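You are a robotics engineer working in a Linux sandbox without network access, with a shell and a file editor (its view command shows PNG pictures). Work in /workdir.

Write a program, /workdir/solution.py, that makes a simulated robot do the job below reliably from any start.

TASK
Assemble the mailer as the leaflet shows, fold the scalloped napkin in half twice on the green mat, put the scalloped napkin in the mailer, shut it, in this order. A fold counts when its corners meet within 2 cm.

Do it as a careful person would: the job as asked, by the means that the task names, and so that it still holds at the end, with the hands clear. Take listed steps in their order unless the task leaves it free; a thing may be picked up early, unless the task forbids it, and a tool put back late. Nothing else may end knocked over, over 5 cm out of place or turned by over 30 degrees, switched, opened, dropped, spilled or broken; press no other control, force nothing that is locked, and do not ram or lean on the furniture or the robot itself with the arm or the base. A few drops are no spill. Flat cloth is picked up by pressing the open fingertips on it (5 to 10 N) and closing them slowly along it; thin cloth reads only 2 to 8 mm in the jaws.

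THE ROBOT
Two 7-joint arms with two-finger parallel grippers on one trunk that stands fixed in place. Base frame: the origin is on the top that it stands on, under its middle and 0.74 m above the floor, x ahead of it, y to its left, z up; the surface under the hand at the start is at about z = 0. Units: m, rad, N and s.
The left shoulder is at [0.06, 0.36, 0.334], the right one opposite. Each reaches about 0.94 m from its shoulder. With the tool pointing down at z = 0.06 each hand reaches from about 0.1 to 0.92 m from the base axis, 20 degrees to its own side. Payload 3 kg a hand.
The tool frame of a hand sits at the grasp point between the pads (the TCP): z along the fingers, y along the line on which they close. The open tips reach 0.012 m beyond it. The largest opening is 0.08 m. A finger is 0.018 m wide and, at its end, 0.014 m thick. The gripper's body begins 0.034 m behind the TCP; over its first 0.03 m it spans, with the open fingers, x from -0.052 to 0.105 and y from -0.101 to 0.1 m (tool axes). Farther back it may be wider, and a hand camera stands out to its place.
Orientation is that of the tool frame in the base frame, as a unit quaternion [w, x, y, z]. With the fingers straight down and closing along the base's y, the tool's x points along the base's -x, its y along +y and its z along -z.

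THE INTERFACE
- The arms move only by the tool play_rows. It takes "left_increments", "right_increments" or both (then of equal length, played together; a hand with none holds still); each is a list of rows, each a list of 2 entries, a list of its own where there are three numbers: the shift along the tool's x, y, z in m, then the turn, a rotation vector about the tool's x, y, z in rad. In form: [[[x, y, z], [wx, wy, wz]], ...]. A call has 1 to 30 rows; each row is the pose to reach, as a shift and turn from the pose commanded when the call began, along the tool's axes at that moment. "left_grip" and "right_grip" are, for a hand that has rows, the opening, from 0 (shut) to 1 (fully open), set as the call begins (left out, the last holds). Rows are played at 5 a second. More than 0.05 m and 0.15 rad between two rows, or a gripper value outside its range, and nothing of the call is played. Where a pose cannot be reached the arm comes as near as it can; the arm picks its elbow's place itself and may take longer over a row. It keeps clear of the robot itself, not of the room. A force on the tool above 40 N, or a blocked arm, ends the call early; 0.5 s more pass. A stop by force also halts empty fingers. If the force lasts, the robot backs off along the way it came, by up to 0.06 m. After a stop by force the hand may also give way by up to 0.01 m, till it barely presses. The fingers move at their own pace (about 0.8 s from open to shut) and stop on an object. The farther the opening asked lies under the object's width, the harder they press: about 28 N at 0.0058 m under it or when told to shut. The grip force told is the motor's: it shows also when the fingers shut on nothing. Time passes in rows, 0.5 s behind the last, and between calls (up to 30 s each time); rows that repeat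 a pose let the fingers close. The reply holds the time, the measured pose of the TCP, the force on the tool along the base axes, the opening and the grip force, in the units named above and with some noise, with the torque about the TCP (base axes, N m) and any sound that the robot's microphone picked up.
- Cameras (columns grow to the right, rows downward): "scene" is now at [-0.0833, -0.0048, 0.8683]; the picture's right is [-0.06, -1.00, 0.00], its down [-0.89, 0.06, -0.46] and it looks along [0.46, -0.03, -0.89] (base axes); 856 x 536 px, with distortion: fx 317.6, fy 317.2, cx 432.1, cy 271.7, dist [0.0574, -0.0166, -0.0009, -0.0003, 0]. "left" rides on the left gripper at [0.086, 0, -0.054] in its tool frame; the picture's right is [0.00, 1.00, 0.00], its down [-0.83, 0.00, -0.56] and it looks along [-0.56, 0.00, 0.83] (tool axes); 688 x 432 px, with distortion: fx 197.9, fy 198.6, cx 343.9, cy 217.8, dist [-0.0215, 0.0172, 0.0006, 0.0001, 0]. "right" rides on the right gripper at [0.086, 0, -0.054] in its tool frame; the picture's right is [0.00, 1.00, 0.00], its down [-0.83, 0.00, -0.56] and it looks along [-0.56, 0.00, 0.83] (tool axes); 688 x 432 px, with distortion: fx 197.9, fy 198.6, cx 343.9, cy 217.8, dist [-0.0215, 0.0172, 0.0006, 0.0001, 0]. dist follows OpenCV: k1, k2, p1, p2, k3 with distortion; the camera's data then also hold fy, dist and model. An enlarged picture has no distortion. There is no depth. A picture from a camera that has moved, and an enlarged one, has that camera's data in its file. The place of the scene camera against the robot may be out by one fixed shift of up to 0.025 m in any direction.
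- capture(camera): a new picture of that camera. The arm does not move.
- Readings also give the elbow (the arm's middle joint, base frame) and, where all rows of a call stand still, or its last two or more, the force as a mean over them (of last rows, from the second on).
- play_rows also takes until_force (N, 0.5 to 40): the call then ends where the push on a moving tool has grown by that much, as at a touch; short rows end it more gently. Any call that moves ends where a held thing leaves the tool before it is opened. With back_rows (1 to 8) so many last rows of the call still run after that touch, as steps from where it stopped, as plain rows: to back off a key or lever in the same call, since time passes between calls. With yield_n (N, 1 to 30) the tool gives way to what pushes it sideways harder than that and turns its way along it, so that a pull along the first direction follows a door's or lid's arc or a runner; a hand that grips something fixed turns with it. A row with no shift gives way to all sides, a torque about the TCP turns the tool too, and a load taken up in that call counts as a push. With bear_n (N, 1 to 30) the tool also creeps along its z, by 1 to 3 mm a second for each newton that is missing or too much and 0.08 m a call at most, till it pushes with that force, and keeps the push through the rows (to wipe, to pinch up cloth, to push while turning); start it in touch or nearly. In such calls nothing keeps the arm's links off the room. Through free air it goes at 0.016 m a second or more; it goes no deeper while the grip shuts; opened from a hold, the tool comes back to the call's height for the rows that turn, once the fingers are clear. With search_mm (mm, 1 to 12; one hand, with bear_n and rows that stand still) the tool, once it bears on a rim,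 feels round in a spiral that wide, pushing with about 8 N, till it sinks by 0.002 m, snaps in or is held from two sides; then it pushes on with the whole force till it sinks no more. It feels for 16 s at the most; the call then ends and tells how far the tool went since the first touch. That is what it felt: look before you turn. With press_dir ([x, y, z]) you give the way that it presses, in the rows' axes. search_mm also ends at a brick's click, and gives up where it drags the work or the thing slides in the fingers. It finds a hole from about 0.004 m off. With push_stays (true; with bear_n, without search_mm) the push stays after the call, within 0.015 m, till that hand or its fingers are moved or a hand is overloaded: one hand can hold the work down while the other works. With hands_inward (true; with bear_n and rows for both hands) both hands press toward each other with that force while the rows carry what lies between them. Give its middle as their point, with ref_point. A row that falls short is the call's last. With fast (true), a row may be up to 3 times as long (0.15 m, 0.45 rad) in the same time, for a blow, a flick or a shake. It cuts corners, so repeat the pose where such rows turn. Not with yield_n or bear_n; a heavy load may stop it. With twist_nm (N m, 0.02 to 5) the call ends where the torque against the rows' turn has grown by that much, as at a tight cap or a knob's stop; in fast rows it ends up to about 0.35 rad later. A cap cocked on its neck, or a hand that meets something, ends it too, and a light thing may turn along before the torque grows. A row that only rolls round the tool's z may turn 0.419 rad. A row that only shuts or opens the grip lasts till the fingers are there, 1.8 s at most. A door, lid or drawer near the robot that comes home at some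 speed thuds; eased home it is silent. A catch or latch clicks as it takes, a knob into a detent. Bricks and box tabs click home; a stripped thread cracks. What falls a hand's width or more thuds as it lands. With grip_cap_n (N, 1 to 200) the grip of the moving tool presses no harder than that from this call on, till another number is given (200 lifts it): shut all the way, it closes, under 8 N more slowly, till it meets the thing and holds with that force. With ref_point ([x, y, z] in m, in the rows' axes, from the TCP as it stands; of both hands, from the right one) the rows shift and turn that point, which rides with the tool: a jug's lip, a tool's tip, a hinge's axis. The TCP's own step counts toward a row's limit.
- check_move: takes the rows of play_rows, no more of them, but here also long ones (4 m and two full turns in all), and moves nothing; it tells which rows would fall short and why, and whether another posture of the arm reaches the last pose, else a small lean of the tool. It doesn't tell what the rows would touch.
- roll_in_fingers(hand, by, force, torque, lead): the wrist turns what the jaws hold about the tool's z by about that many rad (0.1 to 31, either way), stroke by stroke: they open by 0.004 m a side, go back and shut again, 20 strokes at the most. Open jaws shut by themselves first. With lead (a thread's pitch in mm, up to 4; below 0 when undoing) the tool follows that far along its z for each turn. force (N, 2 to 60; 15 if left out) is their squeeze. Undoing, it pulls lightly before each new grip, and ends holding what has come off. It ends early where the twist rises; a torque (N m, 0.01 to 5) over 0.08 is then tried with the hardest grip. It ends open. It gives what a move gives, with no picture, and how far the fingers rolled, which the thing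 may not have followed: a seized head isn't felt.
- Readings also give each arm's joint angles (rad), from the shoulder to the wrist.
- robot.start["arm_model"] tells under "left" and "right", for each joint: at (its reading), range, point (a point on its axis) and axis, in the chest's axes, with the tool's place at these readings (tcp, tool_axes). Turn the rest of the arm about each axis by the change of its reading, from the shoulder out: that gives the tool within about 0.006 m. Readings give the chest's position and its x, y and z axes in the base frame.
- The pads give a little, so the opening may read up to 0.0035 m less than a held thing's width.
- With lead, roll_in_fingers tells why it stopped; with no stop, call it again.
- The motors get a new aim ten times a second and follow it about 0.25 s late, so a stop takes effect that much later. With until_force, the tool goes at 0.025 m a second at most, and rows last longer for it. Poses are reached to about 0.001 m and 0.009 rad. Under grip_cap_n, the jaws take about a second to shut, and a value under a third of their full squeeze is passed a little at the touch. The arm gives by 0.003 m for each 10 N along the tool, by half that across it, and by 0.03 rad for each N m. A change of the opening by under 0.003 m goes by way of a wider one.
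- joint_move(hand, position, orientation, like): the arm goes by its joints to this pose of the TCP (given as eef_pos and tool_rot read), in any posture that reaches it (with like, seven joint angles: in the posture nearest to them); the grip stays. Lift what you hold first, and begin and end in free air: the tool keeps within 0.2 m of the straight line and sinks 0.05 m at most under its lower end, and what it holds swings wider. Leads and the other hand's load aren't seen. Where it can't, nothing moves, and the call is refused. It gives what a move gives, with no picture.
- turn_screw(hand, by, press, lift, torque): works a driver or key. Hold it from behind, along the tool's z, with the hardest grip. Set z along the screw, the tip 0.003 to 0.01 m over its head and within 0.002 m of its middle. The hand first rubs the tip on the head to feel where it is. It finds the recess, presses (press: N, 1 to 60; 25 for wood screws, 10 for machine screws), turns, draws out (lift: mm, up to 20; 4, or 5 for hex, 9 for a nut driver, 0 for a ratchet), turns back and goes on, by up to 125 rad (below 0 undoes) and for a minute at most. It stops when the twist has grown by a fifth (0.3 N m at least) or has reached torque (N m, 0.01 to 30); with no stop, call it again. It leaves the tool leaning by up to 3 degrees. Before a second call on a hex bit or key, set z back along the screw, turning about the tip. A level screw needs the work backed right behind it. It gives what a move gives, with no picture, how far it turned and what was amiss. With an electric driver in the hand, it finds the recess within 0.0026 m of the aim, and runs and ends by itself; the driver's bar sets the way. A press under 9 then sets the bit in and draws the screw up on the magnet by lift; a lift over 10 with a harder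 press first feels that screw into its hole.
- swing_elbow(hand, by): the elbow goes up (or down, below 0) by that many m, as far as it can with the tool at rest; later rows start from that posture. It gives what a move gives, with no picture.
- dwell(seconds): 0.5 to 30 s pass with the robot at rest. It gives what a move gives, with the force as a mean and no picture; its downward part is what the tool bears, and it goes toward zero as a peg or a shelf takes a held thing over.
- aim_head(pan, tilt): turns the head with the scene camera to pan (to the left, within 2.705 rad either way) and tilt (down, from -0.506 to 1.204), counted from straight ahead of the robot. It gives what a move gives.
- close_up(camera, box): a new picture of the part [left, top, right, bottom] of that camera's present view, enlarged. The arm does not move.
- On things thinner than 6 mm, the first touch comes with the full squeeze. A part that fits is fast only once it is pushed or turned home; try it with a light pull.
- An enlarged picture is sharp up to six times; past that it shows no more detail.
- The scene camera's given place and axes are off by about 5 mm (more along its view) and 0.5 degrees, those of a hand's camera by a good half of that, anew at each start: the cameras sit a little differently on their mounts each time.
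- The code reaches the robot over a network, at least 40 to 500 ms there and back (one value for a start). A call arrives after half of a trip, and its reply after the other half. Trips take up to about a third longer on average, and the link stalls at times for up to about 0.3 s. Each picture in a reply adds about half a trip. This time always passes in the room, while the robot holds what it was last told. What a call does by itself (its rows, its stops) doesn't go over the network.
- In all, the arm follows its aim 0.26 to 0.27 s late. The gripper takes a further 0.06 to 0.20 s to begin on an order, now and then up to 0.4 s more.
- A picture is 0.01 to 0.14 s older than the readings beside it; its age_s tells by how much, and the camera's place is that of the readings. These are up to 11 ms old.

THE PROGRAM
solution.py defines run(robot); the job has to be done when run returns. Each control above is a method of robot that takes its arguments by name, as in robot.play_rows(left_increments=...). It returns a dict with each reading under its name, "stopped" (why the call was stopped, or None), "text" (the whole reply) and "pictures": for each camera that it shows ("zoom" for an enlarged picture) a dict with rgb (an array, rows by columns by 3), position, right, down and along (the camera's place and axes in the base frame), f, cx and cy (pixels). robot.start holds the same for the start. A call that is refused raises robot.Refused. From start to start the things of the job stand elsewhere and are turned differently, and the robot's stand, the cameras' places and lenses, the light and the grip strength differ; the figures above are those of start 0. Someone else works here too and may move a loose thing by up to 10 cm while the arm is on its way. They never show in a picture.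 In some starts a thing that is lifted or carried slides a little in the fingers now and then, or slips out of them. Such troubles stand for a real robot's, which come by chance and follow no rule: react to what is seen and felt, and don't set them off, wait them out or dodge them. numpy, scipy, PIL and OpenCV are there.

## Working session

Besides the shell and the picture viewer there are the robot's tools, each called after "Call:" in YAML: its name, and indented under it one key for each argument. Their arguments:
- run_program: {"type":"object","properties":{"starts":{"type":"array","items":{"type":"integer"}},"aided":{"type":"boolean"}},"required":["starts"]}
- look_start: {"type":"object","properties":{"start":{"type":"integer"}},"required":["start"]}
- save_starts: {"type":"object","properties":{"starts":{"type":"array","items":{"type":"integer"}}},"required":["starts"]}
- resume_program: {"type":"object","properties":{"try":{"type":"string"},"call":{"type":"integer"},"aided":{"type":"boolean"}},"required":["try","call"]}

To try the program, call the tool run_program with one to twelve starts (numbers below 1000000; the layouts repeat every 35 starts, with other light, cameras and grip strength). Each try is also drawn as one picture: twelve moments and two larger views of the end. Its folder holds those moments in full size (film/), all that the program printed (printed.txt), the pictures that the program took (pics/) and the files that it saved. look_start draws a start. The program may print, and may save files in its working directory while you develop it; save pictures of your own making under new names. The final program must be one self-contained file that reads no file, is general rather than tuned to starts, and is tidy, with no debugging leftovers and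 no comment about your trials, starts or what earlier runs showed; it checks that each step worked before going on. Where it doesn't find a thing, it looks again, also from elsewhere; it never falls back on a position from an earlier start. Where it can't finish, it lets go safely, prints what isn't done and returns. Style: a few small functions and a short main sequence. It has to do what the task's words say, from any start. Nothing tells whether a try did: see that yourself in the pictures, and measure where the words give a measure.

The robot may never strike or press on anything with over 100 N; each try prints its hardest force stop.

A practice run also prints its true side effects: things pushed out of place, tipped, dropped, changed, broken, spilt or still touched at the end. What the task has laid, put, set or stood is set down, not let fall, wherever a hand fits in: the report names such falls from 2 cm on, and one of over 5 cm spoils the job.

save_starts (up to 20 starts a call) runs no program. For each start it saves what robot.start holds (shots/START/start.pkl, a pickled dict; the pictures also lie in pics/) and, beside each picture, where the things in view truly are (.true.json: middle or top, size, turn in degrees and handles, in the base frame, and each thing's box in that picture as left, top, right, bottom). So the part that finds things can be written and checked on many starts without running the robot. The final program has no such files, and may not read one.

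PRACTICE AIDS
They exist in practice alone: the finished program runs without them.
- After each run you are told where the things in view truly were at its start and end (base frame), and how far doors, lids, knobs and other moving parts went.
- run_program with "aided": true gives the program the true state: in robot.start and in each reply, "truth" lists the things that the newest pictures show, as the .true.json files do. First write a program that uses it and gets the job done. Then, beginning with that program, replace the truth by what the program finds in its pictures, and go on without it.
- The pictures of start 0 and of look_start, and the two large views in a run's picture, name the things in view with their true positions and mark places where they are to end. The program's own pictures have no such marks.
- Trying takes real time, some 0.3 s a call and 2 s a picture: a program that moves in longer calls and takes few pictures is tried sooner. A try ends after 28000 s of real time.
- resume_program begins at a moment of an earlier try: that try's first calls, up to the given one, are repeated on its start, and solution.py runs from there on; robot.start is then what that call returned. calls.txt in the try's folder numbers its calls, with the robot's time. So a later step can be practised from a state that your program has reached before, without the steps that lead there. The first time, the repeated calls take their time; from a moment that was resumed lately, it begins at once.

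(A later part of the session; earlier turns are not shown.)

```bash
cd /workdir; cat dev/aid.py dev/n9.py; cat dev/mk.sh; cat dev/t.py
```

```text
# ---------------------------------------------------------------- dev aids
np.set_printoptions(precision=4,suppress=True,linewidth=200)
SHORT={'front wall':'F','back wall':'B','left front ear':'lfe','right front ear':'rfe','left back ear':'lbe','right back ear':'rbe','left outer wall':'lo','left wall top':'lt','left inner wall':'li','right outer wall':'ro','right wall top':'rt','right inner wall':'ri','lid':'lid','left lid wing':'lw','right lid wing':'rw','tuck flap':'tk'}
class Dev(Rig):
    verbose=True; spare=None; box=None
    def __init__(s,robot):
        s.T={}; s.n=0; s.shown={}; s.note(robot.start); Rig.__init__(s,robot); s.cams=dict(robot.start.get('pictures') or {})
    def note(s,r):
        for t in r.get('truth') or []: s.T[t['name']]=t
        s.fresh={t['name'] for t in r.get('truth') or []}
    def call(s,name,**k):
        s.n+=1; r=Rig.call(s,name,**k); s.note(r)
        s.cams.update(r.get('pictures') or {})
        if 'left_elbow' in r and not globals().get('MOCK'):
            import json
            open('joints.jsonl','a').write(json.dumps({k:v for k,v in r.items() if k.startswith(('left_','right_','clock'))})+'\n')
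        extra=[l for l in r.get('text','').split('\n') if l and not l.startswith(('clock','left_','right_','chest','head','stops so far',*(['heard'] if globals().get('MOCK') else []),'picture','left joints','right joints'))]
        if name=='joint_move' and s.verbose is not None: print('#%d %.0fs jm %s dq %.2f'%(s.n,s.now['clock'],k['hand'][0],abs(posture(s,k['hand'])[0]-k['like']).max()),' | '.join(extra)[:200])
        if name in('play_rows','dwell') and (s.verbose or extra):
            import sys
            f=sys._getframe(1)
            while f.f_code.co_name in('play','move','go','set_grip','press','call'): f=f.f_back
            s.show('%s:%d'%(f.f_code.co_name[:9],f.f_lineno-f.f_code.co_firstlineno),[h for h in HANDS if np.linalg.norm(s.force(h))>1.5 or h+'_grip' in k])
            if extra and s.verbose is not None: print('     !!',' | '.join(extra)[:260])
        return r
    def angle(s,k): return s.T.get('mailer '+{v:k for k,v in SHORT.items()}[k],{'now':0})['now']
    def show(s,tag='',hands=()):
        out=''; m=s.T.get('mailer')
        if m:
            cur={'M':(*np.round(np.array(m['centre'])*1000).astype(int).tolist(),int(m['yaw']),m.get('tilt'))}
            cur.update({v:int(round(s.T['mailer '+k]['now'])) for k,v in SHORT.items() if 'mailer '+k in s.T})
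            for k in('mailer left lid wing','mailer right lid wing','mailer lid'):
                if k in s.fresh and s.folds.get('tuck'):
                    z=s.T[k]['centre'][2]-.0495; d=0 if k=='mailer lid' else .019*sin(s.T[k]['now']); l=.085 if k=='mailer lid' else .082
                    cur['tilt']=round(np.degrees(np.arccos(np.clip(z/np.hypot(l,d),-1,1))-np.arctan2(d,l)))
            for k,v in cur.items():
                if (s.shown.get(k)!=v if k=='M' else abs(s.shown.get(k,0)-v)>1): out+=' %s=%s'%(k,str(v).replace(' ','')); s.shown[k]=v
        print('#%d %.0fs %s%s'%(s.n,s.now['clock'],tag,out),*['%s%s w%.0f'%(h[0].upper(),str(np.round(s.force(h)).astype(int).tolist()).replace(' ',''),1000*s.width(h)) for h in hands])
    def free(s,*hands,z=0.03):
        s.move({h:[shift(z=z)@s.aim[h]] for h in hands},rest=2,speed=0.08)
        for h in hands: s.aim[h]=s.pose(h)
    def snap(s,c='scene'): return s.call('capture',camera=c)['pictures'][c]
    def zoom(s,p,size=0.5,c='scene'):
        cam=s.cams.get(c) or s.snap(c)
        P=vec(*p)-cam['position']; z=P@cam['along']; u=(cam['cx']+cam['f']*(P@cam['right'])/z,cam['cy']+cam['f']*(P@cam['down'])/z); w=size/2*cam['f']/z
        H,W=cam['rgb'].shape[:2]
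        return s.call('close_up',camera=c,box=[int(x) for x in (max(0,u[0]-w),max(0,u[1]-w*.7),min(W,u[0]+w),min(H,u[1]+w*.7))])['pictures']['zoom']
    def setup(s,box=None,folds=None):
        s.arms={h:Arm(s.robot.start if 'arm_model' in s.robot.start else START0,h) for h in HANDS}
        if 'green mat' not in s.T or 'mailer leaflet' not in s.T: s.snap()
        s.mat=vec(*s.T.get('green mat',{'top':(.37,.18)})['top'][:2]); l=s.T.get('mailer leaflet',{'centre':[s.mat[0]+.265,s.mat[1]-.02]})['centre']; s.leaflet=(l[0]-.097,l[1]-.215)
        s.folds=dict(folds or {}); s.box=box
        if box is None or not globals().get('MOCK'): s.truth()
    def holding(s,hand,side):
        s.holder=hand,side; s.held=spin(ACROSS,5,(0,-WALL_Y,0))@mirror(tool((0.066,-WALL_Y,0.018),0,15,0),side)
        if not globals().get('MOCK'): b=s.pose(hand)@np.linalg.inv(s.held); print('grip box',b[:3,3],heading(b[:,0])%360)
    def need(s,**k):
        if globals().get('MOCK'): return
        s.zoom(s.box[:3,3]+UP*.08,.5); s.show('check')
        for n,(a,b) in k.items():
            if not a<=s.angle(n)<=b: raise SystemExit('%s=%s'%(n,s.angle(n)))
    def truth(s,look=False):
        if globals().get('MOCK') and s.box is not None: return
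        if look: s.snap()
        m=s.T['mailer']; s.box=flat(m['centre'][0],m['centre'][1],m['yaw'])
    def park(s,*hands):
        for h in hands or HANDS:
            P=parked(s,h)
            if gap(P,s.aim[h])[0]>.005: travel(s,h,P)
    def do(s,step,yaws,*variants):
        ways=[functools.partial(lambda v,r:step(r,*v),v) for v in variants]
        way,h,path=best_place(s,ways,range(yaws[0],yaws[1]+1,10)); print('==',step.__name__,way.args[0],'spare',np.array(s.spare),h,[(np.round(t[:2,3],2).tolist(),round(heading(t[:,0])%360)) for t in path])
        if h is not None:
            if h!=s.holder: let_go(s); s.truth()
            def sliding(t): take_front_wall(t,*h); slide_box(t,[np.linalg.inv(s.box)@p for p in path])
            balls=[swept(s,sliding)[1]]+[as_balls(card_points(between(a,b,t),s.folds,.06)) for a,b in zip([s.box]+path,path) for t in(.33,.67,1)]
            stand_clear(s,other(h[0]),np.concatenate(balls)); take_front_wall(s,*h); slide_box(s,path)
        t=Rehearsal(s.folds); way(t)
        if t.holder!=s.holder or not t.holder:
            let_go(s); s.truth(); first,balls=swept(s,way); stand_clear(s,other(first),balls)
        way(s)
        if not globals().get('MOCK') and s.folds.get(('inner',1)): s.folds.update({n:s.angle(k) for n,k in(('back','B'),('lid','lid')) if s.angle(k)})
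def parked(rig,hand):
    return tool((0.33,rig.mat[1]+0.05,0.2),150) if hand=='left' else tool((0.42,max(rig.mat[1]-0.6,-0.45),0.34),190)
import functools
_travel=travel
def travel(rig,hand,goal,grip=None):
    _travel(rig,hand,goal,grip)
    if not isinstance(rig,Rehearsal) and rig.spare<0.015: print('     route spare %s %.3f'%(hand,rig.spare),goal[:3,3])
START0={'arm_model': {'left': {'at': [0.21607, -0.05044, 0.10263, 2.11569, 0.00576, 1.076, 0.31625], 'range': [[-2.86234, 2.86234], [-1.72788, 1.72788], [-2.86234, 2.86234], [0.10472, 3.03687], [-2.86234, 2.86234], [-0.57596, 3.12414], [-3.64774, 2.07694]], 'point': [[0.06, 0.36, 0.0], [0.06, 0.36, 0.0], [0.0445, 0.3634, 0.3156], [0.1227, 0.3376, 0.3198], [0.481, 0.22, 0.2101], [0.481, 0.22, 0.2101], [0.5647, 0.1927, 0.1031]], 'axis': [[0.0, 0.0, -1.0], [0.2143, 0.9768, 0.0], [0.0492, -0.0108, -0.9987], [0.3132, 0.9497, 0.0052], [-0.8366, 0.2733, 0.4748], [0.3106, 0.9506, 0.0001], [-0.0001, -0.0001, 1.0]], 'slides': [False, False, False, False, False, False, False], 'tcp': [0.5647, 0.1927, 0.0031], 'tool_axes': [[-1.0, -0.0004, -0.0001], [-0.0004, 1.0, 0.0001], [0.0001, 0.0001, -1.0]]}, 'right': {'at': [0.08412, -0.47927, 0.14434, 2.53457, 0.07522, 1.08333, 0.17663], 'range': [[-2.86234, 2.86234], [-1.72788, 1.72788], [-2.86234, 2.86234], [0.10472, 3.03687], [-2.86234, 2.86234], [-0.57596, 3.12414], [-3.64774, 2.07694]], 'point': [[0.06, -0.36, 0.0], [0.06, -0.36, 0.0], [-0.0852, -0.3722, 0.2804], [-0.014, -0.3543, 0.3181], [0.3568, -0.2817, 0.2109], [0.3568, -0.2817, 0.2109], [0.4434, -0.2662, 0.1039]], 'axis': [[0.0, 0.0, 1.0], [-0.084, 0.9965, 0.0], [-0.4594, -0.0387, 0.8874], [-0.2103, 0.9754, -0.0663], [0.8697, 0.1556, -0.4685], [-0.1761, 0.9844, 0.0], [-0.0001, 0.0, -1.0]], 'slides': [False, False, False, False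, False, False, False], 'tcp': [0.4434, -0.2662, 0.0039], 'tool_axes': [[-1.0, -0.0004, 0.0001], [-0.0004, 1.0, 0.0], [-0.0001, 0.0, -1.0]]}}, 'chest position': [0.0, -0.0001, 0.334]}

def guarded(f):
    def g(robot):
        try: f(robot)
        except Failed as e: print('FAILED',e)
    return g
def say(r,hand,pose): print('%s%.0f/%.0f w%.1f'%(hand[0],1000*(r.aim[hand]-pose)[2,3],r.force(hand)[2],1000*r.width(hand)),end='|')
def pinch(rig, spots, opening, modes, shut=0):
    for hand,pose in spots.items(): travel(rig,hand,shift(z=.02)@pose,opening)
    for hand,pose in spots.items():
      for mode in modes[hand]:
        Z=lambda *zs:{hand:[shift(z=z/1000)@pose for z in zs]}
        try:
            if mode=='A':
                rig.go(hand,shift(z=.004)@pose,speed=.05,grip=opening)
                rig.play(Z(1,-1.5),{},{},0); say(rig,hand,pose)
                rig.play(Z(-2,-2,-2,3,8),{hand:shut},{},0)
            if mode=='Q':
                rig.go(hand,shift(z=.004)@pose,shift(z=.0005)@pose,speed=.05,grip=opening,rest=1)
                rig.play(Z(-2,-2,-2,3,8),{hand:shut},{},0)
            if mode=='T':
                rig.go(hand,shift(z=.004)@pose,speed=.05,grip=opening)
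                rig.play(Z(1,0,-.5),{},{},0); say(rig,hand,pose)
                rig.play(Z(-2,-2,-2,3,8),{hand:shut},{},0)
        except Failed as e: print('STOP',str(e)[30:37],end=' '); rig.go(hand,shift(z=.008)@pose,rest=2)
        say(rig,hand,pose)
        if .0008+shut<rig.width(hand)<.01: break
      else: raise Failed('pinch')
    print()
def nap(r,tag,park=True):
    if park:
        if r.aim['left'][2,3]<.15: travel(r,'left',tool((.36,r.mat[1]+.33,.25),150))
        travel(r,'right',tool((.42,r.mat[1]-.3,.2),190))
    r.zoom([*r.mat,0],.45); t=r.T['scalloped napkin']; C=np.array(t['own_corners'])
    print(tag,str(np.round((C-[*r.mat,0])*1000).astype(int).tolist()).replace(' ',''),'span %.0f'%(1000*np.linalg.norm(C[:,None]-C,axis=2).max())); return C
def nudge(r,at,by,facing,z,w):
    at=vec(*at[:2],z); by=vec(*by[:2],0)
    travel(r,'right',tool(at+.025*UP,facing),w)
    r.go('right',tool(at+.004*UP,facing),tool(at,facing),tool(at+by,facing),tool(at+by+.004*UP,facing),speed=.03); r.go('right',tool(at+by+.03*UP,facing))
def flip(r,A,B,facing,w,c,rel,high=.06):
    d=(B-A)*[1,1,0]; d/=np.linalg.norm(d); A=A+c*d; B=B-.04*d; A[2]=.004; B[2]=.008; lean=20; far=np.cross(UP,d)
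    pinch(r,{'right':tool(A,facing)},w,{'right':'AAQ'},.001)
    r.go('right',*[tool(A+(B-A)*u+UP*(z*high+.0133*sin(l*lean)),facing,l*lean,heading(d)) for u,z,l in((0,.15,0),(.06,.45,0),(.25,.87,.2),(.5,1,.6),(.75,.75,1),(.92,.3,1),(1,0,1))],speed=.08,rest=1)
    P=lambda a,z,f=0:tool((*(B+(a+.02)*d+f*far)[:2],z),facing)   # a: inner face of the left finger
    r.go('right',P(-.01,.013),grip=.04,rest=2)
    r.go('right',P(.035,.013),P(.04,.0055),P(.04,.0055),P(.04,.0055),P(.04,.013),speed=.04)
    if rel==1: r.go('right',P(.035,.016,.04),P(.035,.0055,.04),P(.035,.0055,.04),P(.035,.013,.04),speed=.04)
    if rel==2: r.go('right',P(.022,.016,0),P(.022,.005,0),P(.022,.005,0),P(.022,.016,0),P(.022,.016,.035),P(.022,.005,.035),P(.022,.005,.035),P(.022,.013,.035),speed=.04)
    r.go('right',shift(z=.03)@r.aim['right'],speed=.06)
def lay(r,spots,way,L,w):
    r.move({h:[shift(*((L+.01)*(1-sin(u))*way+((L-.003)*cos(u)+.003)*UP))@p for u in range(0,91,15)] for h,p in spots.items()},speed=.06,rest=1)
    r.move({h:[shift(*(-w/2*way+.003*UP))@r.aim[h]] for h in spots},grip={h:w for h in spots},rest=3)
    r.move({h:[shift(z=.04)@r.aim[h]] for h in spots},speed=.06)
@guarded
def run(robot):
    r=Dev(robot); r.verbose=None; r.setup(); r.show=lambda *a:None; M=globals().get('MOCK')
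    key=min(VAR,key=lambda k:abs(k-heading(r.box[:,0])%360))
    mode,w1,o1,w2,c2,rel,w3,o3=V=VAR[key]; print('variant',V)
    C=np.array(r.T['scalloped napkin']['own_corners'])
    get=lambda sx,sy:C[np.argmax((C-C.mean(0))@[sx,sy,0])]
    mid=C.mean(0); mid[2]=.004; far=(get(1,1)+get(1,-1))/2-mid; far[2]=0; far/=np.linalg.norm(far); left=np.cross(UP,far); a=heading(far)
    spots={'left':tool(mid+.085*left,a+90,nod=15,point=(.0085,0,0)),'right':tool(mid-.085*left,a-90,nod=15,point=(.0085,0,0))}
    pinch(r,spots,w1/1000,{'left':mode+'QQQ','right':'AQQQ'}); L=.105
    r.move({h:[shift(*(a*far+z*UP))@p for a,z in[(0,.03),(.3*L,.8*L),(L+.01,L+.03)]] for h,p in spots.items()},speed=.1,rest=4)
    print('w',r.width('left'),r.width('right'))
    lay(r,spots,far,L,o1/1000)
    C=nap(r,'fold1')
    if M: C=np.array([mid+.11*far+s*.122*left for s in(1,-1,-1,1)])
    if np.linalg.norm(C[0]-C[3])>.05: return
    Lc=C[[0,3]].mean(0)-.055*far; Lc+=left*((C[[0,3]]-C[[0,3]].mean(0))@left).min()*.5; Rc=C[[1,2]].mean(0)-.055*far
    flip(r,Lc,Rc,180+a,w2/1000,c2/1000,rel)
    C=nap(r,'fold2')
    if M: C=np.array([Rc+.06*far]*4)
    if np.linalg.norm(C[0]-C[3])>.04: return
    m=C[[1,2]].mean(0)-.055*far+(.115-.005)*left; m[2]=.004
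    P={'right':tool(m,180+a)}
    pinch(r,P,w3/1000,{'right':'AAQ'},.001)
    r.go('right',shift(*(.15*UP-.1*left))@r.aim['right'],speed=.1,rest=2)
    lay(r,{'right':shift(z=.003)@P['right']},-left,.095,o3/1000)
    nap(r,'laid')
VAR={133:('T',36,14,40,9,0,36,14),114:('Q',40,30,40,9,1,36,30),70:('T',40,14,44,10,2,44,14),82:('Q',36,14,44,10,0,44,30),204:('T',36,30,40,9,1,30,14),
 120:('Q',44,20,40,9,2,30,20),250:('T',30,20,44,10,1,50,20),273:('T',40,20,40,9,2,36,20)}
#!/bin/bash
# usage: mk.sh file...  -> solution.py = core + steps + aid + files
cd /workdir; cat src/core.py src/card.py src/plan.py src/box.py dev/aid.py "$@" > solution.py
"""t.py start... : run solution.py on the mock"""
import sys,io,contextlib; sys.path[:0]=['/workdir','/workdir/dev']
import solution,mock
for st in sys.argv[1:]:
    r=mock.Mock(int(st)); solution.MOCK=r
    o=io.StringIO()
    try:
        with contextlib.redirect_stdout(o): solution.run(r)
    finally: print(*[l for l in o.getvalue().split('\n') if l and l[0]!='#'],sep='\n')
    print(st,r.mat[:2],'%.0fs %d calls'%(r.t,r.calls),*['%s %s %s;'%p for p in r.problems()])
```

```bash
cd /workdir; ls dev runs | head -120; cat dev/mock.py; cat dev/n8.py | head -30; cat dev/lib.py
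```

```text
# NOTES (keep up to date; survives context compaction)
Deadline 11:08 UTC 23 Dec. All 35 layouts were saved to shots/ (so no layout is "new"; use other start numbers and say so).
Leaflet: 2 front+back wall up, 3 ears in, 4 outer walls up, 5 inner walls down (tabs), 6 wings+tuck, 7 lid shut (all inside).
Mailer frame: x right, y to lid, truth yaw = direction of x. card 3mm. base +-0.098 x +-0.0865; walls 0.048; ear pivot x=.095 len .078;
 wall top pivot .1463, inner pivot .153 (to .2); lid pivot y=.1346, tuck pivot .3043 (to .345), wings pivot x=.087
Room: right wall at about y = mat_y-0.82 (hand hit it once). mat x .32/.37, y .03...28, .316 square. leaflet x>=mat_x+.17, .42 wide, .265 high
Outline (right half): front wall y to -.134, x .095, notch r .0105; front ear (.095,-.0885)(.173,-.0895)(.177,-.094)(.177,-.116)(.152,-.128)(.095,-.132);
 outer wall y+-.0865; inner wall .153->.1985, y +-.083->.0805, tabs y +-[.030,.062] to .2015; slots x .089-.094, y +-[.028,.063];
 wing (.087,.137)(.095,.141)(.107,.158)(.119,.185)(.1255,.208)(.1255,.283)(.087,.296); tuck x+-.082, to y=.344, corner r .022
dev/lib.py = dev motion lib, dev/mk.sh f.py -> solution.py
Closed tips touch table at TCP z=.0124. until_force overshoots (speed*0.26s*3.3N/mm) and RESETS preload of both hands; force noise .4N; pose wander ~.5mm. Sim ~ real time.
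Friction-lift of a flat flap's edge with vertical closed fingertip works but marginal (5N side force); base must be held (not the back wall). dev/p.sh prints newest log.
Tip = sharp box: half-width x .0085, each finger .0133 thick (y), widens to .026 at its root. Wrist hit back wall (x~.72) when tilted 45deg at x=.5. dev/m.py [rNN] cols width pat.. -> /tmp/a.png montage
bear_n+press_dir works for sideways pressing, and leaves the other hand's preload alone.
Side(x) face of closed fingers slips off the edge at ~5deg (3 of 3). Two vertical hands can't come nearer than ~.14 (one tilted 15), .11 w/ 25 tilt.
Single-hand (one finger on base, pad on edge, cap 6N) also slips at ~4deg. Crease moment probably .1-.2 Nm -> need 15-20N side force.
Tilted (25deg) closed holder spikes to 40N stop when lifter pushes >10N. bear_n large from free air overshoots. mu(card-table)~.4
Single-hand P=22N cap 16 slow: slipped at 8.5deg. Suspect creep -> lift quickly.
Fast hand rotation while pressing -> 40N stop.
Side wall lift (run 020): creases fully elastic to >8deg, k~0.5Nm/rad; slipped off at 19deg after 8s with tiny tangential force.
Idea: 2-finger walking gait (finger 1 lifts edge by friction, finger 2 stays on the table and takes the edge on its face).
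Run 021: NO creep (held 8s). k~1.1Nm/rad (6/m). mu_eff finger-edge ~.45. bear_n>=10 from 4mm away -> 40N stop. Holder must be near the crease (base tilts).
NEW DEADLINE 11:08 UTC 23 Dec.
Runs 022/023: finger 1 corner lift works (8deg, or 15mm with base tilting), but handover to finger 2 dropped the edge twice.
Run 024: gait WORKS when preload is kept (total stiffness only ~2.3N/mm since the blank gives with the holder) -> use 3mm preload.
Run 025 (dev/gait_ok.py): front wall to 92deg OK with gait. Yield ~0.27Nm (6N at edge) from 17deg. Springs back 92 -> 48 (no time dependence).
dev:
aid.py
box_ok_051.py
e1.py
e2.py
e3.py
e4.py
e5.py
e6.py
e7.py
e8.py
explore.py
f1.py
f2.py
f3.py
f4.py
f5.py
f6.py
f7.py
f8.py
gait_ok.py
geo.py
lib.py
m.py
mk.sh
mock.py
n1.py
n2.py
n3.py
n4.py
n5.py
n6.py
n7.py
n8.py
n9.py
p.sh
place.py
t.py

runs:
003_start13
004_start13
005_start12
006_start12
007_start12
008_start12
009_start12
010_start11
011_start12
012_start12
013_start12
014_start12
015_start12
016_start12
017_start12
018_start12
019_start12
020_start8
021_start12
022_start12
023_start12
024_start12
025_start12
026_start12
027_start12
028_start12
029_start12
030_start12
031_start12
032_start12
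033_start12
034_start12
035_start12
036_start12
037_start12
038_start12
038_start22
038_start4
039_start12
040_start12
041_start12
042_start12
043_start12
044_start12
045_start12
046_start12
047_start12
048_start12
049_start12
050_start12
051_start12
052_start0
052_start12
052_start21
052_start25
053_start0
053_start12
053_start21
053_start22
053_start25
053_start4
054_start0
054_start1
054_start20
054_start21
054_start25
055_start0
055_start1
055_start20
055_start21
055_start25
056_start0
056_start20
056_start21
057_start0
057_start1
057_start20
057_start21
057_start25
058_start0
"""Offline robot: follows rows by IK, reports reach and clearances. No contact physics."""
import pickle,json,sys,numpy as np
from scipy.spatial.transform import Rotation as Ro
def rot(a,t):
    K=np.array([[0,-a[2],a[1]],[a[2],0,-a[0]],[-a[1],a[0],0]]); return np.eye(3)+np.sin(t)*K+(1-np.cos(t))*K@K
class Arm:
    pull=0.003
    def __init__(s,m,chest):
        s.at=np.array(m['at']); s.rng=np.array(m['range']); s.pt=np.array(m['point'])+chest; s.ax=np.array(m['axis']); s.ax/=np.linalg.norm(s.ax,axis=1)[:,None]
        s.T0=np.eye(4); s.T0[:3,3]=np.array(m['tcp'])+chest; s.T0[:3,:3]=Ro.from_matrix(np.array(m['tool_axes']).T).as_matrix(); s.q=s.at.copy(); s.inw=-np.sign(s.pt[0][1])*np.sign(s.fk(np.array([0,0,0,1.5,0,1.5,0.]))[2][5][1])
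    def fk(s,q):
        R=np.eye(3); t=np.zeros(3); P=[]; A=[]
        for i in range(7):
            P.append(R@s.pt[i]+t); A.append(R@s.ax[i]); r=rot(s.ax[i],q[i]-s.at[i]); t=t+R@(s.pt[i]-r@s.pt[i]); R=R@r
        T=np.eye(4); T[:3,:3]=R@s.T0[:3,:3]; T[:3,3]=R@s.T0[:3,3]+t
        return T,np.array(P),np.array(A)
    def ik(s,G,n=12):
        q=s.q.copy(); lo,hi=s.rng[:,0]+.02,s.rng[:,1]-.02
        for i in range(n):
            T,P,A=s.fk(q); e=np.r_[G[:3,3]-T[:3,3],0.3*Ro.from_matrix(G[:3,:3]@T[:3,:3].T).as_rotvec()]
            if i>1 and np.linalg.norm(e)<2e-4: break
            J=np.vstack([np.cross(A,T[:3,3]-P).T,0.3*A.T])
            m=np.minimum(q-lo,hi-q); W=np.clip(m/0.3,0.02,1)
            Ji=(J*W).T@np.linalg.inv((J*W)@J.T+1e-4*np.eye(6))
            g=(np.maximum(0,0.5-(q-lo))-np.maximum(0,0.5-(hi-q)))*0.3; g[2]-=s.pull*q[2]
            q=np.clip(q+np.clip(Ji@e+(np.eye(7)-Ji@J)@g*(i<3),-.3,.3),lo,hi)
        s.q=q; T,P,A=s.fk(q)
        return np.linalg.norm(G[:3,3]-T[:3,3])+0.2*Ro.from_matrix(G[:3,:3]@T[:3,:3].T).magnitude()
    def balls(s):
        T,P,A=s.fk(s.q); z=T[:3,2]; p=T[:3,3]; B=[]
        def seg(a,b,r,n): B.extend([[*(a+(b-a)*t),r] for t in np.linspace(0,1,n)])
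        seg(P[0]-[0,0,.22],P[0],.085,4); seg(P[1],P[2],.075,4); seg(P[3]-.055*A[3],P[3]+.055*A[3],.065,2); o=.075*s.inw*A[5]; seg(P[5]+o+.15*(P[3]-P[5])/.39,P[5]+o,.05,3); seg(P[3],P[4],.065,6); seg(P[5]-.03*A[5],P[5]+.03*A[5],.06,2); seg(p-.25*z,p-.12*z,.052,4)
        n=len(B)
        for y in(-.075,-.04,0,.04,.075):
            for x in(-.025,.01): B.append([*(T@[x,y,-.061,1])[:3],.027])
        B.append([*(T@[.085,0,-.068,1])[:3],.022])
        return np.array(B),n
NAMES=['base']*4+['upper']*4+['elbow']*2+['bulge']*3+['fore']*6+['j6']*2+['wrist']*4+['body']*10+['cam']
class Mock:
    class Refused(Exception): pass
    def __init__(s,start,mat=None):
        st=pickle.load(open(f'/workdir/shots/{start}/start.pkl','rb'))
        s.T={t['name']:t for t in json.load(open(f'/workdir/shots/{start}/pics/000_scene.true.json'))['things']}
        s.mat=np.array(s.T['green mat']['top']); s.leaf=np.array(s.T['mailer leaflet']['centre'])
        s.arm={h:Arm(st['arm_model'][h],np.array([0,0,.334])) for h in('left','right')}
        s.cmd={h:a.T0.copy() for h,a in s.arm.items()}; s.w={h:.08 for h in s.arm}; s.t=0; s.worst={}; s.pair={}; s.calls=0
        s.start=dict(st,**s.reply()); s.start['pictures']=st['pictures']; s.start['truth']=list(s.T.values()); s.extra=None
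    def reply(s):
        r={'clock':s.t,'stopped':None,'text':'heard: click','pictures':{}}
        for h,T in s.cmd.items():
            q=Ro.from_matrix(T[:3,:3]).as_quat()
            r.update({h+'_eef_pos':T[:3,3].tolist(),h+'_tool_rot':[q[3],*q[:3]],h+'_ft_force':[0,0,0],h+'_torque':[0,0,0],h+'_gripper_width':s.w[h],h+'_joint angles':s.arm[h].q.tolist()})
        return r
    def where(s):
        f=sys._getframe(2)
        while f.f_code.co_name in('play','move','go','set_grip','press','call','play_rows','free','swing_to'): f=f.f_back
        return '%s:%d'%(f.f_code.co_name,f.f_lineno-f.f_code.co_firstlineno)
    def log(s,w,kind,v):
        if v<s.worst.get((w,kind),9): s.worst[w,kind]=v
    def play_rows(s,**k):
        w=s.where(); base={h:s.cmd[h].copy() for h in s.arm}; n=max(len(k.get(h+'_increments',[])) for h in s.arm); s.calls+=1
        assert 1<=n<=30
        for i in range(n):
            for h in s.arm:
                rows=k.get(h+'_increments')
                if not rows: continue
                assert len(rows)==n
                D=np.eye(4); D[:3,3]=rows[i][0]; D[:3,:3]=Ro.from_rotvec(rows[i][1]).as_matrix(); G=base[h]@D
                d=np.linalg.inv(s.cmd[h])@G; assert np.linalg.norm(d[:3,3])<=.0501 and Ro.from_matrix(d[:3,:3]).magnitude()<=.1501,(w,d)
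                s.cmd[h]=G; a=s.arm[h]; s.log(w,h[0]+' reach',-a.ik(G))
                m=np.minimum(a.q-a.rng[:,0],a.rng[:,1]-a.q); s.log(w,h[0]+' joint%d'%(m.argmin()+1),m.min())
            s.check(w,[h for h in s.arm if k.get(h+'_increments')])
        for h in s.arm:
            if h+'_grip' in k: s.w[h]=max(k[h+'_grip']*.08,.002)
        s.t+=n*.2+.9; return s.reply()
    def check(s,w,hands):
        B={h:a.balls() for h,a in s.arm.items()}
        for h,(b,nb) in B.items():
            if h not in hands: continue
            c=b[8:]
            s.log(w,h[0]+' backwall',(s.mat[0]+.38-c[:,0]-c[:,3]).min()); s.log(w,h[0]+' rightwall',(b[:,1]-b[:,3]-s.mat[1]+.83).min()); s.log(w,h[0]+' table',(c[:,2]-c[:,3]).min()+.02)
            dx=np.maximum(0,(s.leaf[0]-.097+.4*c[:,2]-c[:,0])*.93); dy=np.maximum(0,abs(c[:,1]-s.leaf[1])-.215); dz=np.maximum(0,c[:,2]-.265)
            s.log(w,h[0]+' leaflet',(np.sqrt(dx*dx+dy*dy+dz*dz)-c[:,3]).min())
            s.log(w,h[0]+' pole',(np.hypot(c[:,0]+.05,c[:,1])-c[:,3]-.03).min())
            c=b[19:]; o=b[:5]; s.log(w,h[0]+' self',(np.linalg.norm(c[:,None,:3]-o[None,:,:3],axis=2)-c[:,None,3]-o[None,:,3]).min())
            if s.extra is not None: s.extra(s,w,h,b[8:])
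        a,b=B['left'][0],B['right'][0]; D=np.linalg.norm(a[:,None,:3]-b[None,:,:3],axis=2)-a[:,None,3]-b[None,:,3]; i,j=np.unravel_index(D.argmin(),D.shape)
        if D.min()<s.worst.get((w,'arms'),9): s.pair[w]=NAMES[i]+'/'+NAMES[j]
        s.log(w,'arms',D.min())
    def joint_move(s,hand,position,orientation,like):
        a=s.arm[hand]; q0=a.q.copy(); w=s.where(); s.calls+=1
        for t in np.linspace(0,1,15): a.q=q0+t*(np.array(like)-q0); s.check(w,[hand])
        T=np.eye(4); T[:3,3]=position; T[:3,:3]=Ro.from_quat(np.roll(orientation,-1)).as_matrix(); s.cmd[hand]=T; a.ik(T); s.t+=1+abs(a.q-q0).max()/.7; return s.reply()
    def dwell(s,seconds): s.t+=seconds+.4; return s.reply()
    def aim_head(s,**k): return s.reply()
    def capture(s,camera): s.t+=.6; return dict(s.reply(),pictures={camera:s.start['pictures'][camera]})
    def close_up(s,camera,box): s.t+=.6; return dict(s.reply(),pictures={'zoom':s.start['pictures'][camera]})
    def problems(s):
        lim=lambda k:-.002 if 'reach' in k else .05 if 'joint' in k else .02
        return [(w,k+(' '+s.pair[w] if k=='arms' else ''),round(v,3)) for (w,k),v in s.worst.items() if v<lim(k)]
def say(r,hand,pose): print('%s%.0f/%.0f w%.1f'%(hand[0],1000*(r.aim[hand]-pose)[2,3],r.force(hand)[2],1000*r.width(hand)),end='|')
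def pinch(rig, spots, opening, mode, shut=0):
    for hand,pose in spots.items(): travel(rig,hand,shift(z=.02)@pose,opening)
    for hand,pose in spots.items():
      for attempt in range(3):
        Z=lambda *zs:{hand:[shift(z=z/1000)@pose for z in zs]}
        try:
            if mode=='A':
                rig.go(hand,shift(z=.004)@pose,speed=.05,grip=opening)
                rig.play(Z(1,-1.5),{},{},0); say(rig,hand,pose)
                rig.play(Z(-2,-2,-2,3,3),{hand:shut},{},0)
            if mode=='B':
                rig.go(hand,shift(z=.004)@pose,shift(z=.0005)@pose,speed=.05,grip=opening)
                rig.play(Z(*[-2.2]*5,3,3),{hand:0},{'grip_cap_n':8},0)
            if mode=='C':
                rig.go(hand,shift(z=.004)@pose,shift(z=.0005)@pose,speed=.05,grip=opening)
                rig.play({hand:[rig.aim[hand]]*4},{},{'bear_n':6},0); say(rig,hand,pose)
                rig.play({hand:[rig.aim[hand]]*4},{hand:shut},{'bear_n':6},0); say(rig,hand,pose)
                rig.play(Z(3,3),{},{},0)
        except Failed as e: print('STOP',str(e)[30:37],end=' '); rig.go(hand,shift(z=.003)@pose,rest=2)
        say(rig,hand,pose)
        if .0008+shut*(mode!='B')<rig.width(hand)<.01: break
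    print()
def nap(r,tag,park=True):
    if park:
        if r.aim['left'][2,3]<.15: travel(r,'left',tool((.36,r.mat[1]+.33,.25),150))
        travel(r,'right',tool((.42,r.mat[1]-.3,.2),190))
    r.zoom([*r.mat,0],.45); t=r.T['scalloped napkin']; C=np.array(t['own_corners'])
    print(tag,str(np.round((C-[*r.mat,0])*1000).astype(int).tolist()).replace(' ',''),'span %.0f'%(1000*np.linalg.norm(C[:,None]-C,axis=2).max())); return C
def nudge(r,at,by,facing,z,w):
import numpy as np, cv2
from scipy.spatial.transform import Rotation as Ro
np.set_printoptions(precision=4,suppress=True,linewidth=200)
rad=np.radians; deg=np.degrees
def V(*a): return np.array(a,float)
def Rz(a): return Ro.from_rotvec([0,0,a]).as_matrix()
def Rv(ax,a): return Ro.from_rotvec(np.array(ax,float)/np.linalg.norm(ax)*a).as_matrix()
DOWN=np.diag([-1.,1,-1])
def down(yaw): return Rz(yaw)@DOWN
def q2R(q): return Ro.from_quat([q[1],q[2],q[3],q[0]]).as_matrix()
def R2q(R):
    q=Ro.from_matrix(R).as_quat(); return [float(q[3]),float(q[0]),float(q[1]),float(q[2])]
SHORT={'front wall':'F','back wall':'B','left front ear':'lfe','right front ear':'rfe','left back ear':'lbe','right back ear':'rbe','left outer wall':'lo','left wall top':'lt','left inner wall':'li','right outer wall':'ro','right wall top':'rt','right inner wall':'ri','lid':'lid','left lid wing':'lw','right lid wing':'rw','tuck flap':'tk'}
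class Bot:
    def __init__(s,robot):
        s.r=robot; s.last=robot.start; s.cmd={}; s.T={}; s.n=0
        s.note(robot.start)
        for h in('left','right'): s.sync(h)
    def note(s,r):
        if 'left_eef_pos' in r: s.last=r
        if r.get('truth'):
            s.seen=set()
            for t in r['truth']: s.T[t['name']]=t; s.seen.add(t['name'])
        return r
    def call(s,name,**k):
        s.n+=1
        return s.note(getattr(s.r,name)(**k))
    def pose(s,h): return np.array(s.last[h+'_eef_pos']),q2R(s.last[h+'_tool_rot'])
    def force(s,h): return np.array(s.last[h+'_ft_force'])
    def sync(s,h): s.cmd[h]=s.pose(h)
    def jmove(s,h,p,R,**k):
        r=s.call('joint_move',hand=h,position=list(map(float,p)),orientation=R2q(R),**k)
        if r['stopped']: print('STOP',r['stopped'])
        s.sync(h); return r
    def move(s,step=0.04,turn=0.13,hold=0,grip=None,**kw):
        "left=[(p,R),..], right=[...]"
        paths={h:kw.pop(h) for h in('left','right') if h in kw}
        paths={h:[s.cmd[h]]+[(np.array(p,float),s.cmd[h][1] if R is None else R) for p,R in (w if isinstance(w,list) else [w])] for h,w in paths.items()}
        rows={h:[] for h in paths}
        for i in range(len(next(iter(paths.values())))-1):
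            n=1
            for w in paths.values():
                n=max(n,np.linalg.norm(w[i+1][0]-w[i][0])/step,Ro.from_matrix(w[i][1].T@w[i+1][1]).magnitude()/turn)
            n=int(np.ceil(n-1e-9))
            for h,w in paths.items():
                rv=Ro.from_matrix(w[i][1].T@w[i+1][1]).as_rotvec()
                for t in np.arange(1,n+1)/n: rows[h].append((w[i][0]+t*(w[i+1][0]-w[i][0]),w[i][1]@Ro.from_rotvec(rv*t).as_matrix()))
        for h in rows: rows[h]+=[rows[h][-1]]*hold
        N=len(next(iter(rows.values())))
        for a in range(0,N,30):
            k=dict(kw)
            for h in rows:
                p0,R0=s.cmd[h]
                k[h+'_increments']=[[(R0.T@(p-p0)).tolist(),Ro.from_matrix(R0.T@R).as_rotvec().tolist()] for p,R in rows[h][a:a+30]]
                if grip is not None and a==0:
                    g=grip[h] if isinstance(grip,dict) else grip
                    k[h+'_grip']=float(np.clip(g/0.08,0,1))
            r=s.call('play_rows',**k)
            odd=r['stopped'] or 'bear_n' in kw or 'yield_n' in kw
            for h in rows:
                if odd: s.sync(h)
                else: s.cmd[h]=rows[h][a:a+30][-1]
            extra=[l for l in r['text'].split('\n') if not l.startswith(('clock','left','right','chest','head','stops so far'))]
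            if extra: print('   #%d'%s.n,' | '.join(extra).replace('the force on the tool changed by as much as was asked; the commanded pose now lies on the row\'s line, as far along as the tool got','touch')[:200])
            if r['stopped']: break
        return r
    def go(s,h,p,R=None,**k): return s.move(**{h:(p,R)},**k)
    def grip(s,h,w,hold=3,**k): return s.move(**{h:s.cmd[h]},grip=w,hold=hold,**k)
    def press(s,h,p,R=None,f=8,over=0.02):
        "closed tips down onto p (the surface), keeping a push of f"
        p=np.array(p,float)
        s.go(h,p+V(0,0,0.0125+over),R)
        s.go(h,p+V(0,0,0.0125+0.003),R,step=0.01,hold=1)
        s.go(h,p+V(0,0,0.0125-0.0003*f),step=0.002,hold=2)
    def cap(s,c='scene'): return s.call('capture',camera=c)['pictures'][c]
    def zoom(s,p,size=0.4,c='scene',cam=None):
        cam=cam or s.r.start['pictures'][c]
        u=project(cam,p)[0]; w=size/2*cam['f']/((np.array(p)-cam['position'])@cam['along'])
        H,W=cam['rgb'].shape[:2]
        b=[max(0,u[0]-w),max(0,u[1]-w*.7),min(W,u[0]+w),min(H,u[1]+w*.7)]
        return s.call('close_up',camera=c,box=[int(x) for x in b])['pictures']['zoom']
    def frame(s):
        m=s.T['mailer']; c=np.array(m['centre'],float); c[2]=0
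        return c,Rz(rad(m['yaw']))
    def show(s,tag='',hands=('left','right')):
        m=s.T.get('mailer',{})
        a=' '.join('%s%s=%.1f'%('' if 'mailer '+k in s.seen else '~',v,s.T['mailer '+k]['now']) for k,v in SHORT.items() if 'mailer '+k in s.T and abs(s.T['mailer '+k]['now'])>=.5)
        print('#%d %.1fs'%(s.n,s.last['clock']),tag,'|M','%d,%d'%tuple(np.round(np.array(m.get('centre',[0,0]))[:2]*1000)),int(m.get('yaw',0)),m.get('tilt'),a,'|',' '.join('%s p%s F%s w%.1f'%(h[0],np.round(s.pose(h)[0]*1000,1),s.force(h),1000*s.last[h+'_gripper_width']) for h in hands))
def project(cam,P):
    P=np.atleast_2d(P)-np.array(cam['position']); z=P@np.array(cam['along'])
    x=P@np.array(cam['right'])/z; y=P@np.array(cam['down'])/z
    if 'dist' in cam:
        k1,k2,p1,p2,k3=cam['dist']; r=x*x+y*y; g=1+r*(k1+r*(k2+r*k3))
        x,y=x*g+2*p1*x*y+p2*(r+2*x*x),y*g+p1*(r+2*y*y)+2*p2*x*y
    return np.c_[cam['cx']+cam['f']*x,cam['cy']+cam.get('fy',cam['f'])*y]
def loadpic(path):
    import json
    c=json.load(open(path[:-4]+'.json')); c={k:(np.array(v) if isinstance(v,list) else v) for k,v in c.items()}
    c['rgb']=cv2.imread(path)[:,:,::-1].copy(); return c
def ortho(cam,o,ex,ey,xr,yr,res):
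    xs=np.arange(xr[0],xr[1],res); ys=np.arange(yr[1],yr[0],-res); X,Y=np.meshgrid(xs,ys)
    P=np.array(o)+X.reshape(-1,1)*ex+Y.reshape(-1,1)*ey
    u=project(cam,P).astype(np.float32).reshape(*X.shape,2)
    return cv2.remap(cam['rgb'],u[...,0],u[...,1],cv2.INTER_CUBIC)
```

```bash
cd /workdir; cat dev/f5.py; echo ------; cat dev/f8.py; cat dev/m.py; cat shots/12/pics/*scene.true.json | head -c 3500
```

```text
@guarded
def run(robot):
    F={'front':85,'back':85,'lid':8,('front ear',1):80,('back ear',1):75}; F.update({(n,-1):90 for n in('outer','top','inner','front ear','back ear')})
    r=Dev(robot); r.setup(flat(.491,-.203,280),F)
    r.do(fold_ears,(230,310),('right',1))
    r.do(close_side,(230,310),('right',1)); r.need(rt=(70,100),ri=(80,110))
    r.do(fold_wing,(240,320),('right',1,45),('right',1,38)); r.need(rw=(45,100))
    r.do(fold_wing,(110,200),('right',-1,45),('right',-1,38)); r.need(lw=(45,100))
    r.do(fold_tuck,(110,280),('right',1),('right',-1),('left',1)); r.need(tk=(45,100))
    r.do(shut_lid,(260,280),(55,1),(55,-1),(65,1))
    r.park(); r.need()
------
@guarded
def run(robot):
    F={'front':85,'back':86,'lid':9,('wing',1):60,('wing',-1):60,'tuck':58}; F.update({(n,s):90 for n in('outer','top','inner','front ear','back ear') for s in(1,-1)})
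    r=Dev(robot); r.setup(flat(.34,-.139,280),F)
    lower_lid(r,62); r.need(lw=(80,110)); r.truth()
    tuck_in(r,'left',1); r.need()
    r.park(); r.call('dwell',seconds=10); r.need()
import sys,glob,re,os
from PIL import Image,ImageDraw
# m.py [rNN[_start]] cols width pattern... -> /tmp/a.png
a=sys.argv[1:]
runs=sorted(glob.glob('/workdir/runs/*'),key=lambda d:int(os.path.basename(d).split('_')[0]))
ds=runs[-1:]
if a[0].startswith('r'):
    n,*st=a[0][1:].split('_'); ds=[r for r in runs if int(os.path.basename(r).split('_')[0])==int(n) and (not st or r.split('start')[-1] in st)]; a=a[1:]
cols,w=int(a[0]),int(a[1]); fs=[]
for d in ds:
  for p in a[2:]:
    p,*sl=p.split('@'); f=sorted(glob.glob(f'{d}/{p}' if '/' in p or p.endswith('.png') else f'{d}/pics/*{p}*.png'))
    fs+=eval('f[%s]'%sl[0]) if sl else f
ims=[Image.open(f).convert('RGB') for f in fs]
ims=[i.resize((w,int(i.height*w/i.width)),Image.LANCZOS) for i in ims]
h=max(i.height for i in ims); W=Image.new('RGB',(cols*w,h*((len(ims)+cols-1)//cols)))
for k,(i,f) in enumerate(zip(ims,fs)):
    i=i.point(lambda v:255*(v/255)**0.75); ImageDraw.Draw(i).text((3,3),f.split('start')[-1].split('/')[0]+' '+os.path.basename(f),fill=(255,255,0)); W.paste(i,((k%cols)*w,(k//cols)*h))
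W.save('/tmp/a.png'); print(ds[0],len(fs))
{"time_s": 0.0, "things": [{"name": "mailer", "centre": [0.408, -0.252, 0.002], "size": [0.196, 0.173, 0.003], "yaw": 174.0, "tilt": 0, "foot_top_z": [0.0, 0.003], "box": [461, 225, 532, 287]}, {"name": "scalloped napkin", "centre": [0.366, 0.179, 0.003], "corners": [[0.237, 0.301, 0.004], [0.243, 0.056, 0.004], [0.49, 0.061, 0.004], [0.484, 0.305, 0.004]], "top_z": 0.004, "own_corners": [[0.237, 0.301, 0.004], [0.243, 0.056, 0.004], [0.49, 0.061, 0.004], [0.484, 0.305, 0.004]], "lies_open": 1.0, "box": [285, 240, 386, 336]}, {"name": "green mat", "top": [0.37, 0.18, 0.003], "size": [0.316, 0.316], "yaw": -90.0}, {"name": "mailer inside", "top": [0.408, -0.256, 0.003], "size": [0.152, 0.146], "yaw": 174.0}, {"name": "mailer leaflet", "centre": [0.639, 0.206, 0.133], "size": [0.42, 0.193, 0.265], "yaw": -88.0, "tilt": 0, "foot_top_z": [0.0, 0.265], "box": [206, 103, 402, 238]}, {"name": "mailer left outer wall", "centre": [0.53, -0.265, 0.002], "moves": "turns", "axis": [-0.11, -0.99, 0.0], "pivot": [0.506, -0.263, 0.002], "now": 0.0, "shut_open": [90.0, 0.0], "box": [461, 211, 523, 225]}, {"name": "mailer back wall", "centre": [0.396, -0.362, 0.002], "moves": "turns", "axis": [-0.99, 0.11, 0.0], "pivot": [0.399, -0.338, 0.002], "now": -0.0, "shut_open": [90.0, 0.0], "box": [523, 225, 550, 286]}, {"name": "mailer left wall top", "centre": [0.557, -0.269, 0.002], "moves": "turns", "axis": [-0.11, -0.99, 0.0], "pivot": [0.554, -0.268, 0.002], "now": 0.0, "shut_open": [90.0, 0.0], "box": [462, 210, 520, 211]}, {"name": "mailer front wall", "centre": [0.421, -0.142, 0.002], "moves": "turns", "axis": [0.99, -0.11, 0.0], "pivot": [0.418, -0.166, 0.002], "now": 0.0, "shut_open": [90.0, 0.0], "box": [446, 226, 465, 286]}, {"name": "mailer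 left back ear", "centre": [0.529, -0.375, 0.002], "handles": [[0.565, -0.375, 0.002]], "moves": "turns", "axis": [-0.11, -0.99, 0.0], "pivot": [0.49, -0.373, 0.002], "now": 0.0, "shut_open": [90.0, 0.0], "box": [520, 202, 539, 226]}, {"name": "mailer left inner wall", "centre": [0.584, -0.271, 0.002], "handles": [[0.6, -0.273, 0.002]], "moves": "turns", "axis": [-0.11, -0.99, 0.0], "pivot": [0.561, -0.269, 0.002], "now": 0.0, "shut_open": [90.0, 0.0], "box": [462, 196, 520, 210]}, {"name": "mailer left front ear", "centre": [0.553, -0.158, 0.002], "handles": [[0.588, -0.166, 0.002]], "moves": "turns", "axis": [-0.11, -0.99, 0.0], "pivot": [0.515, -0.152, 0.002], "now": -0.0, "shut_open": [90.0, 0.0], "box": [446, 203, 461, 226]}, {"name": "mailer right outer wall", "centre": [0.287, -0.238, 0.002], "moves": "turns", "axis": [0.11, 0.99, 0.0], "pivot": [0.311, -0.241, 0.002], "now": 0.0, "shut_open": [90.0, 0.0], "box": [465, 287, 534, 304]}, {"name": "mailer right wall top", "centre": [0.259, -0.235, 0.002], "moves": "turns", "axis": [0.11, 0.99, 0.0], "pivot": [0.263, -0.236, 0.002], "now": 0.0, "shut_open": [90.0, 0.0], "box": [467, 303, 533, 306]}, {"name": "mailer right back ear", "centre": [0.263, -0.346, 0.002], "handles": [[0.228, -0.338, 0.002]], "moves": "turns", "axis": [0.11, 0.99, 0.0], "pivot": [0.302, -0.352, 0.002], "now": 0.0, "shut_open": [90.0, 0.0], "box": [532, 285, 551, 315]}, {"name": "mailer right front ear", "centre": [0.287, -0.128, 0.002], "handles": [[0.252, -0.129, 0.002]], "moves": "turns", "axis": [0.11, 0.99, 0.0], "pivot": [0.326, -0.131, 0.002], "now": -0.0, "shut_open": [90.0, 0.0], "box": [447, 285, 465, 315]}]}
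```

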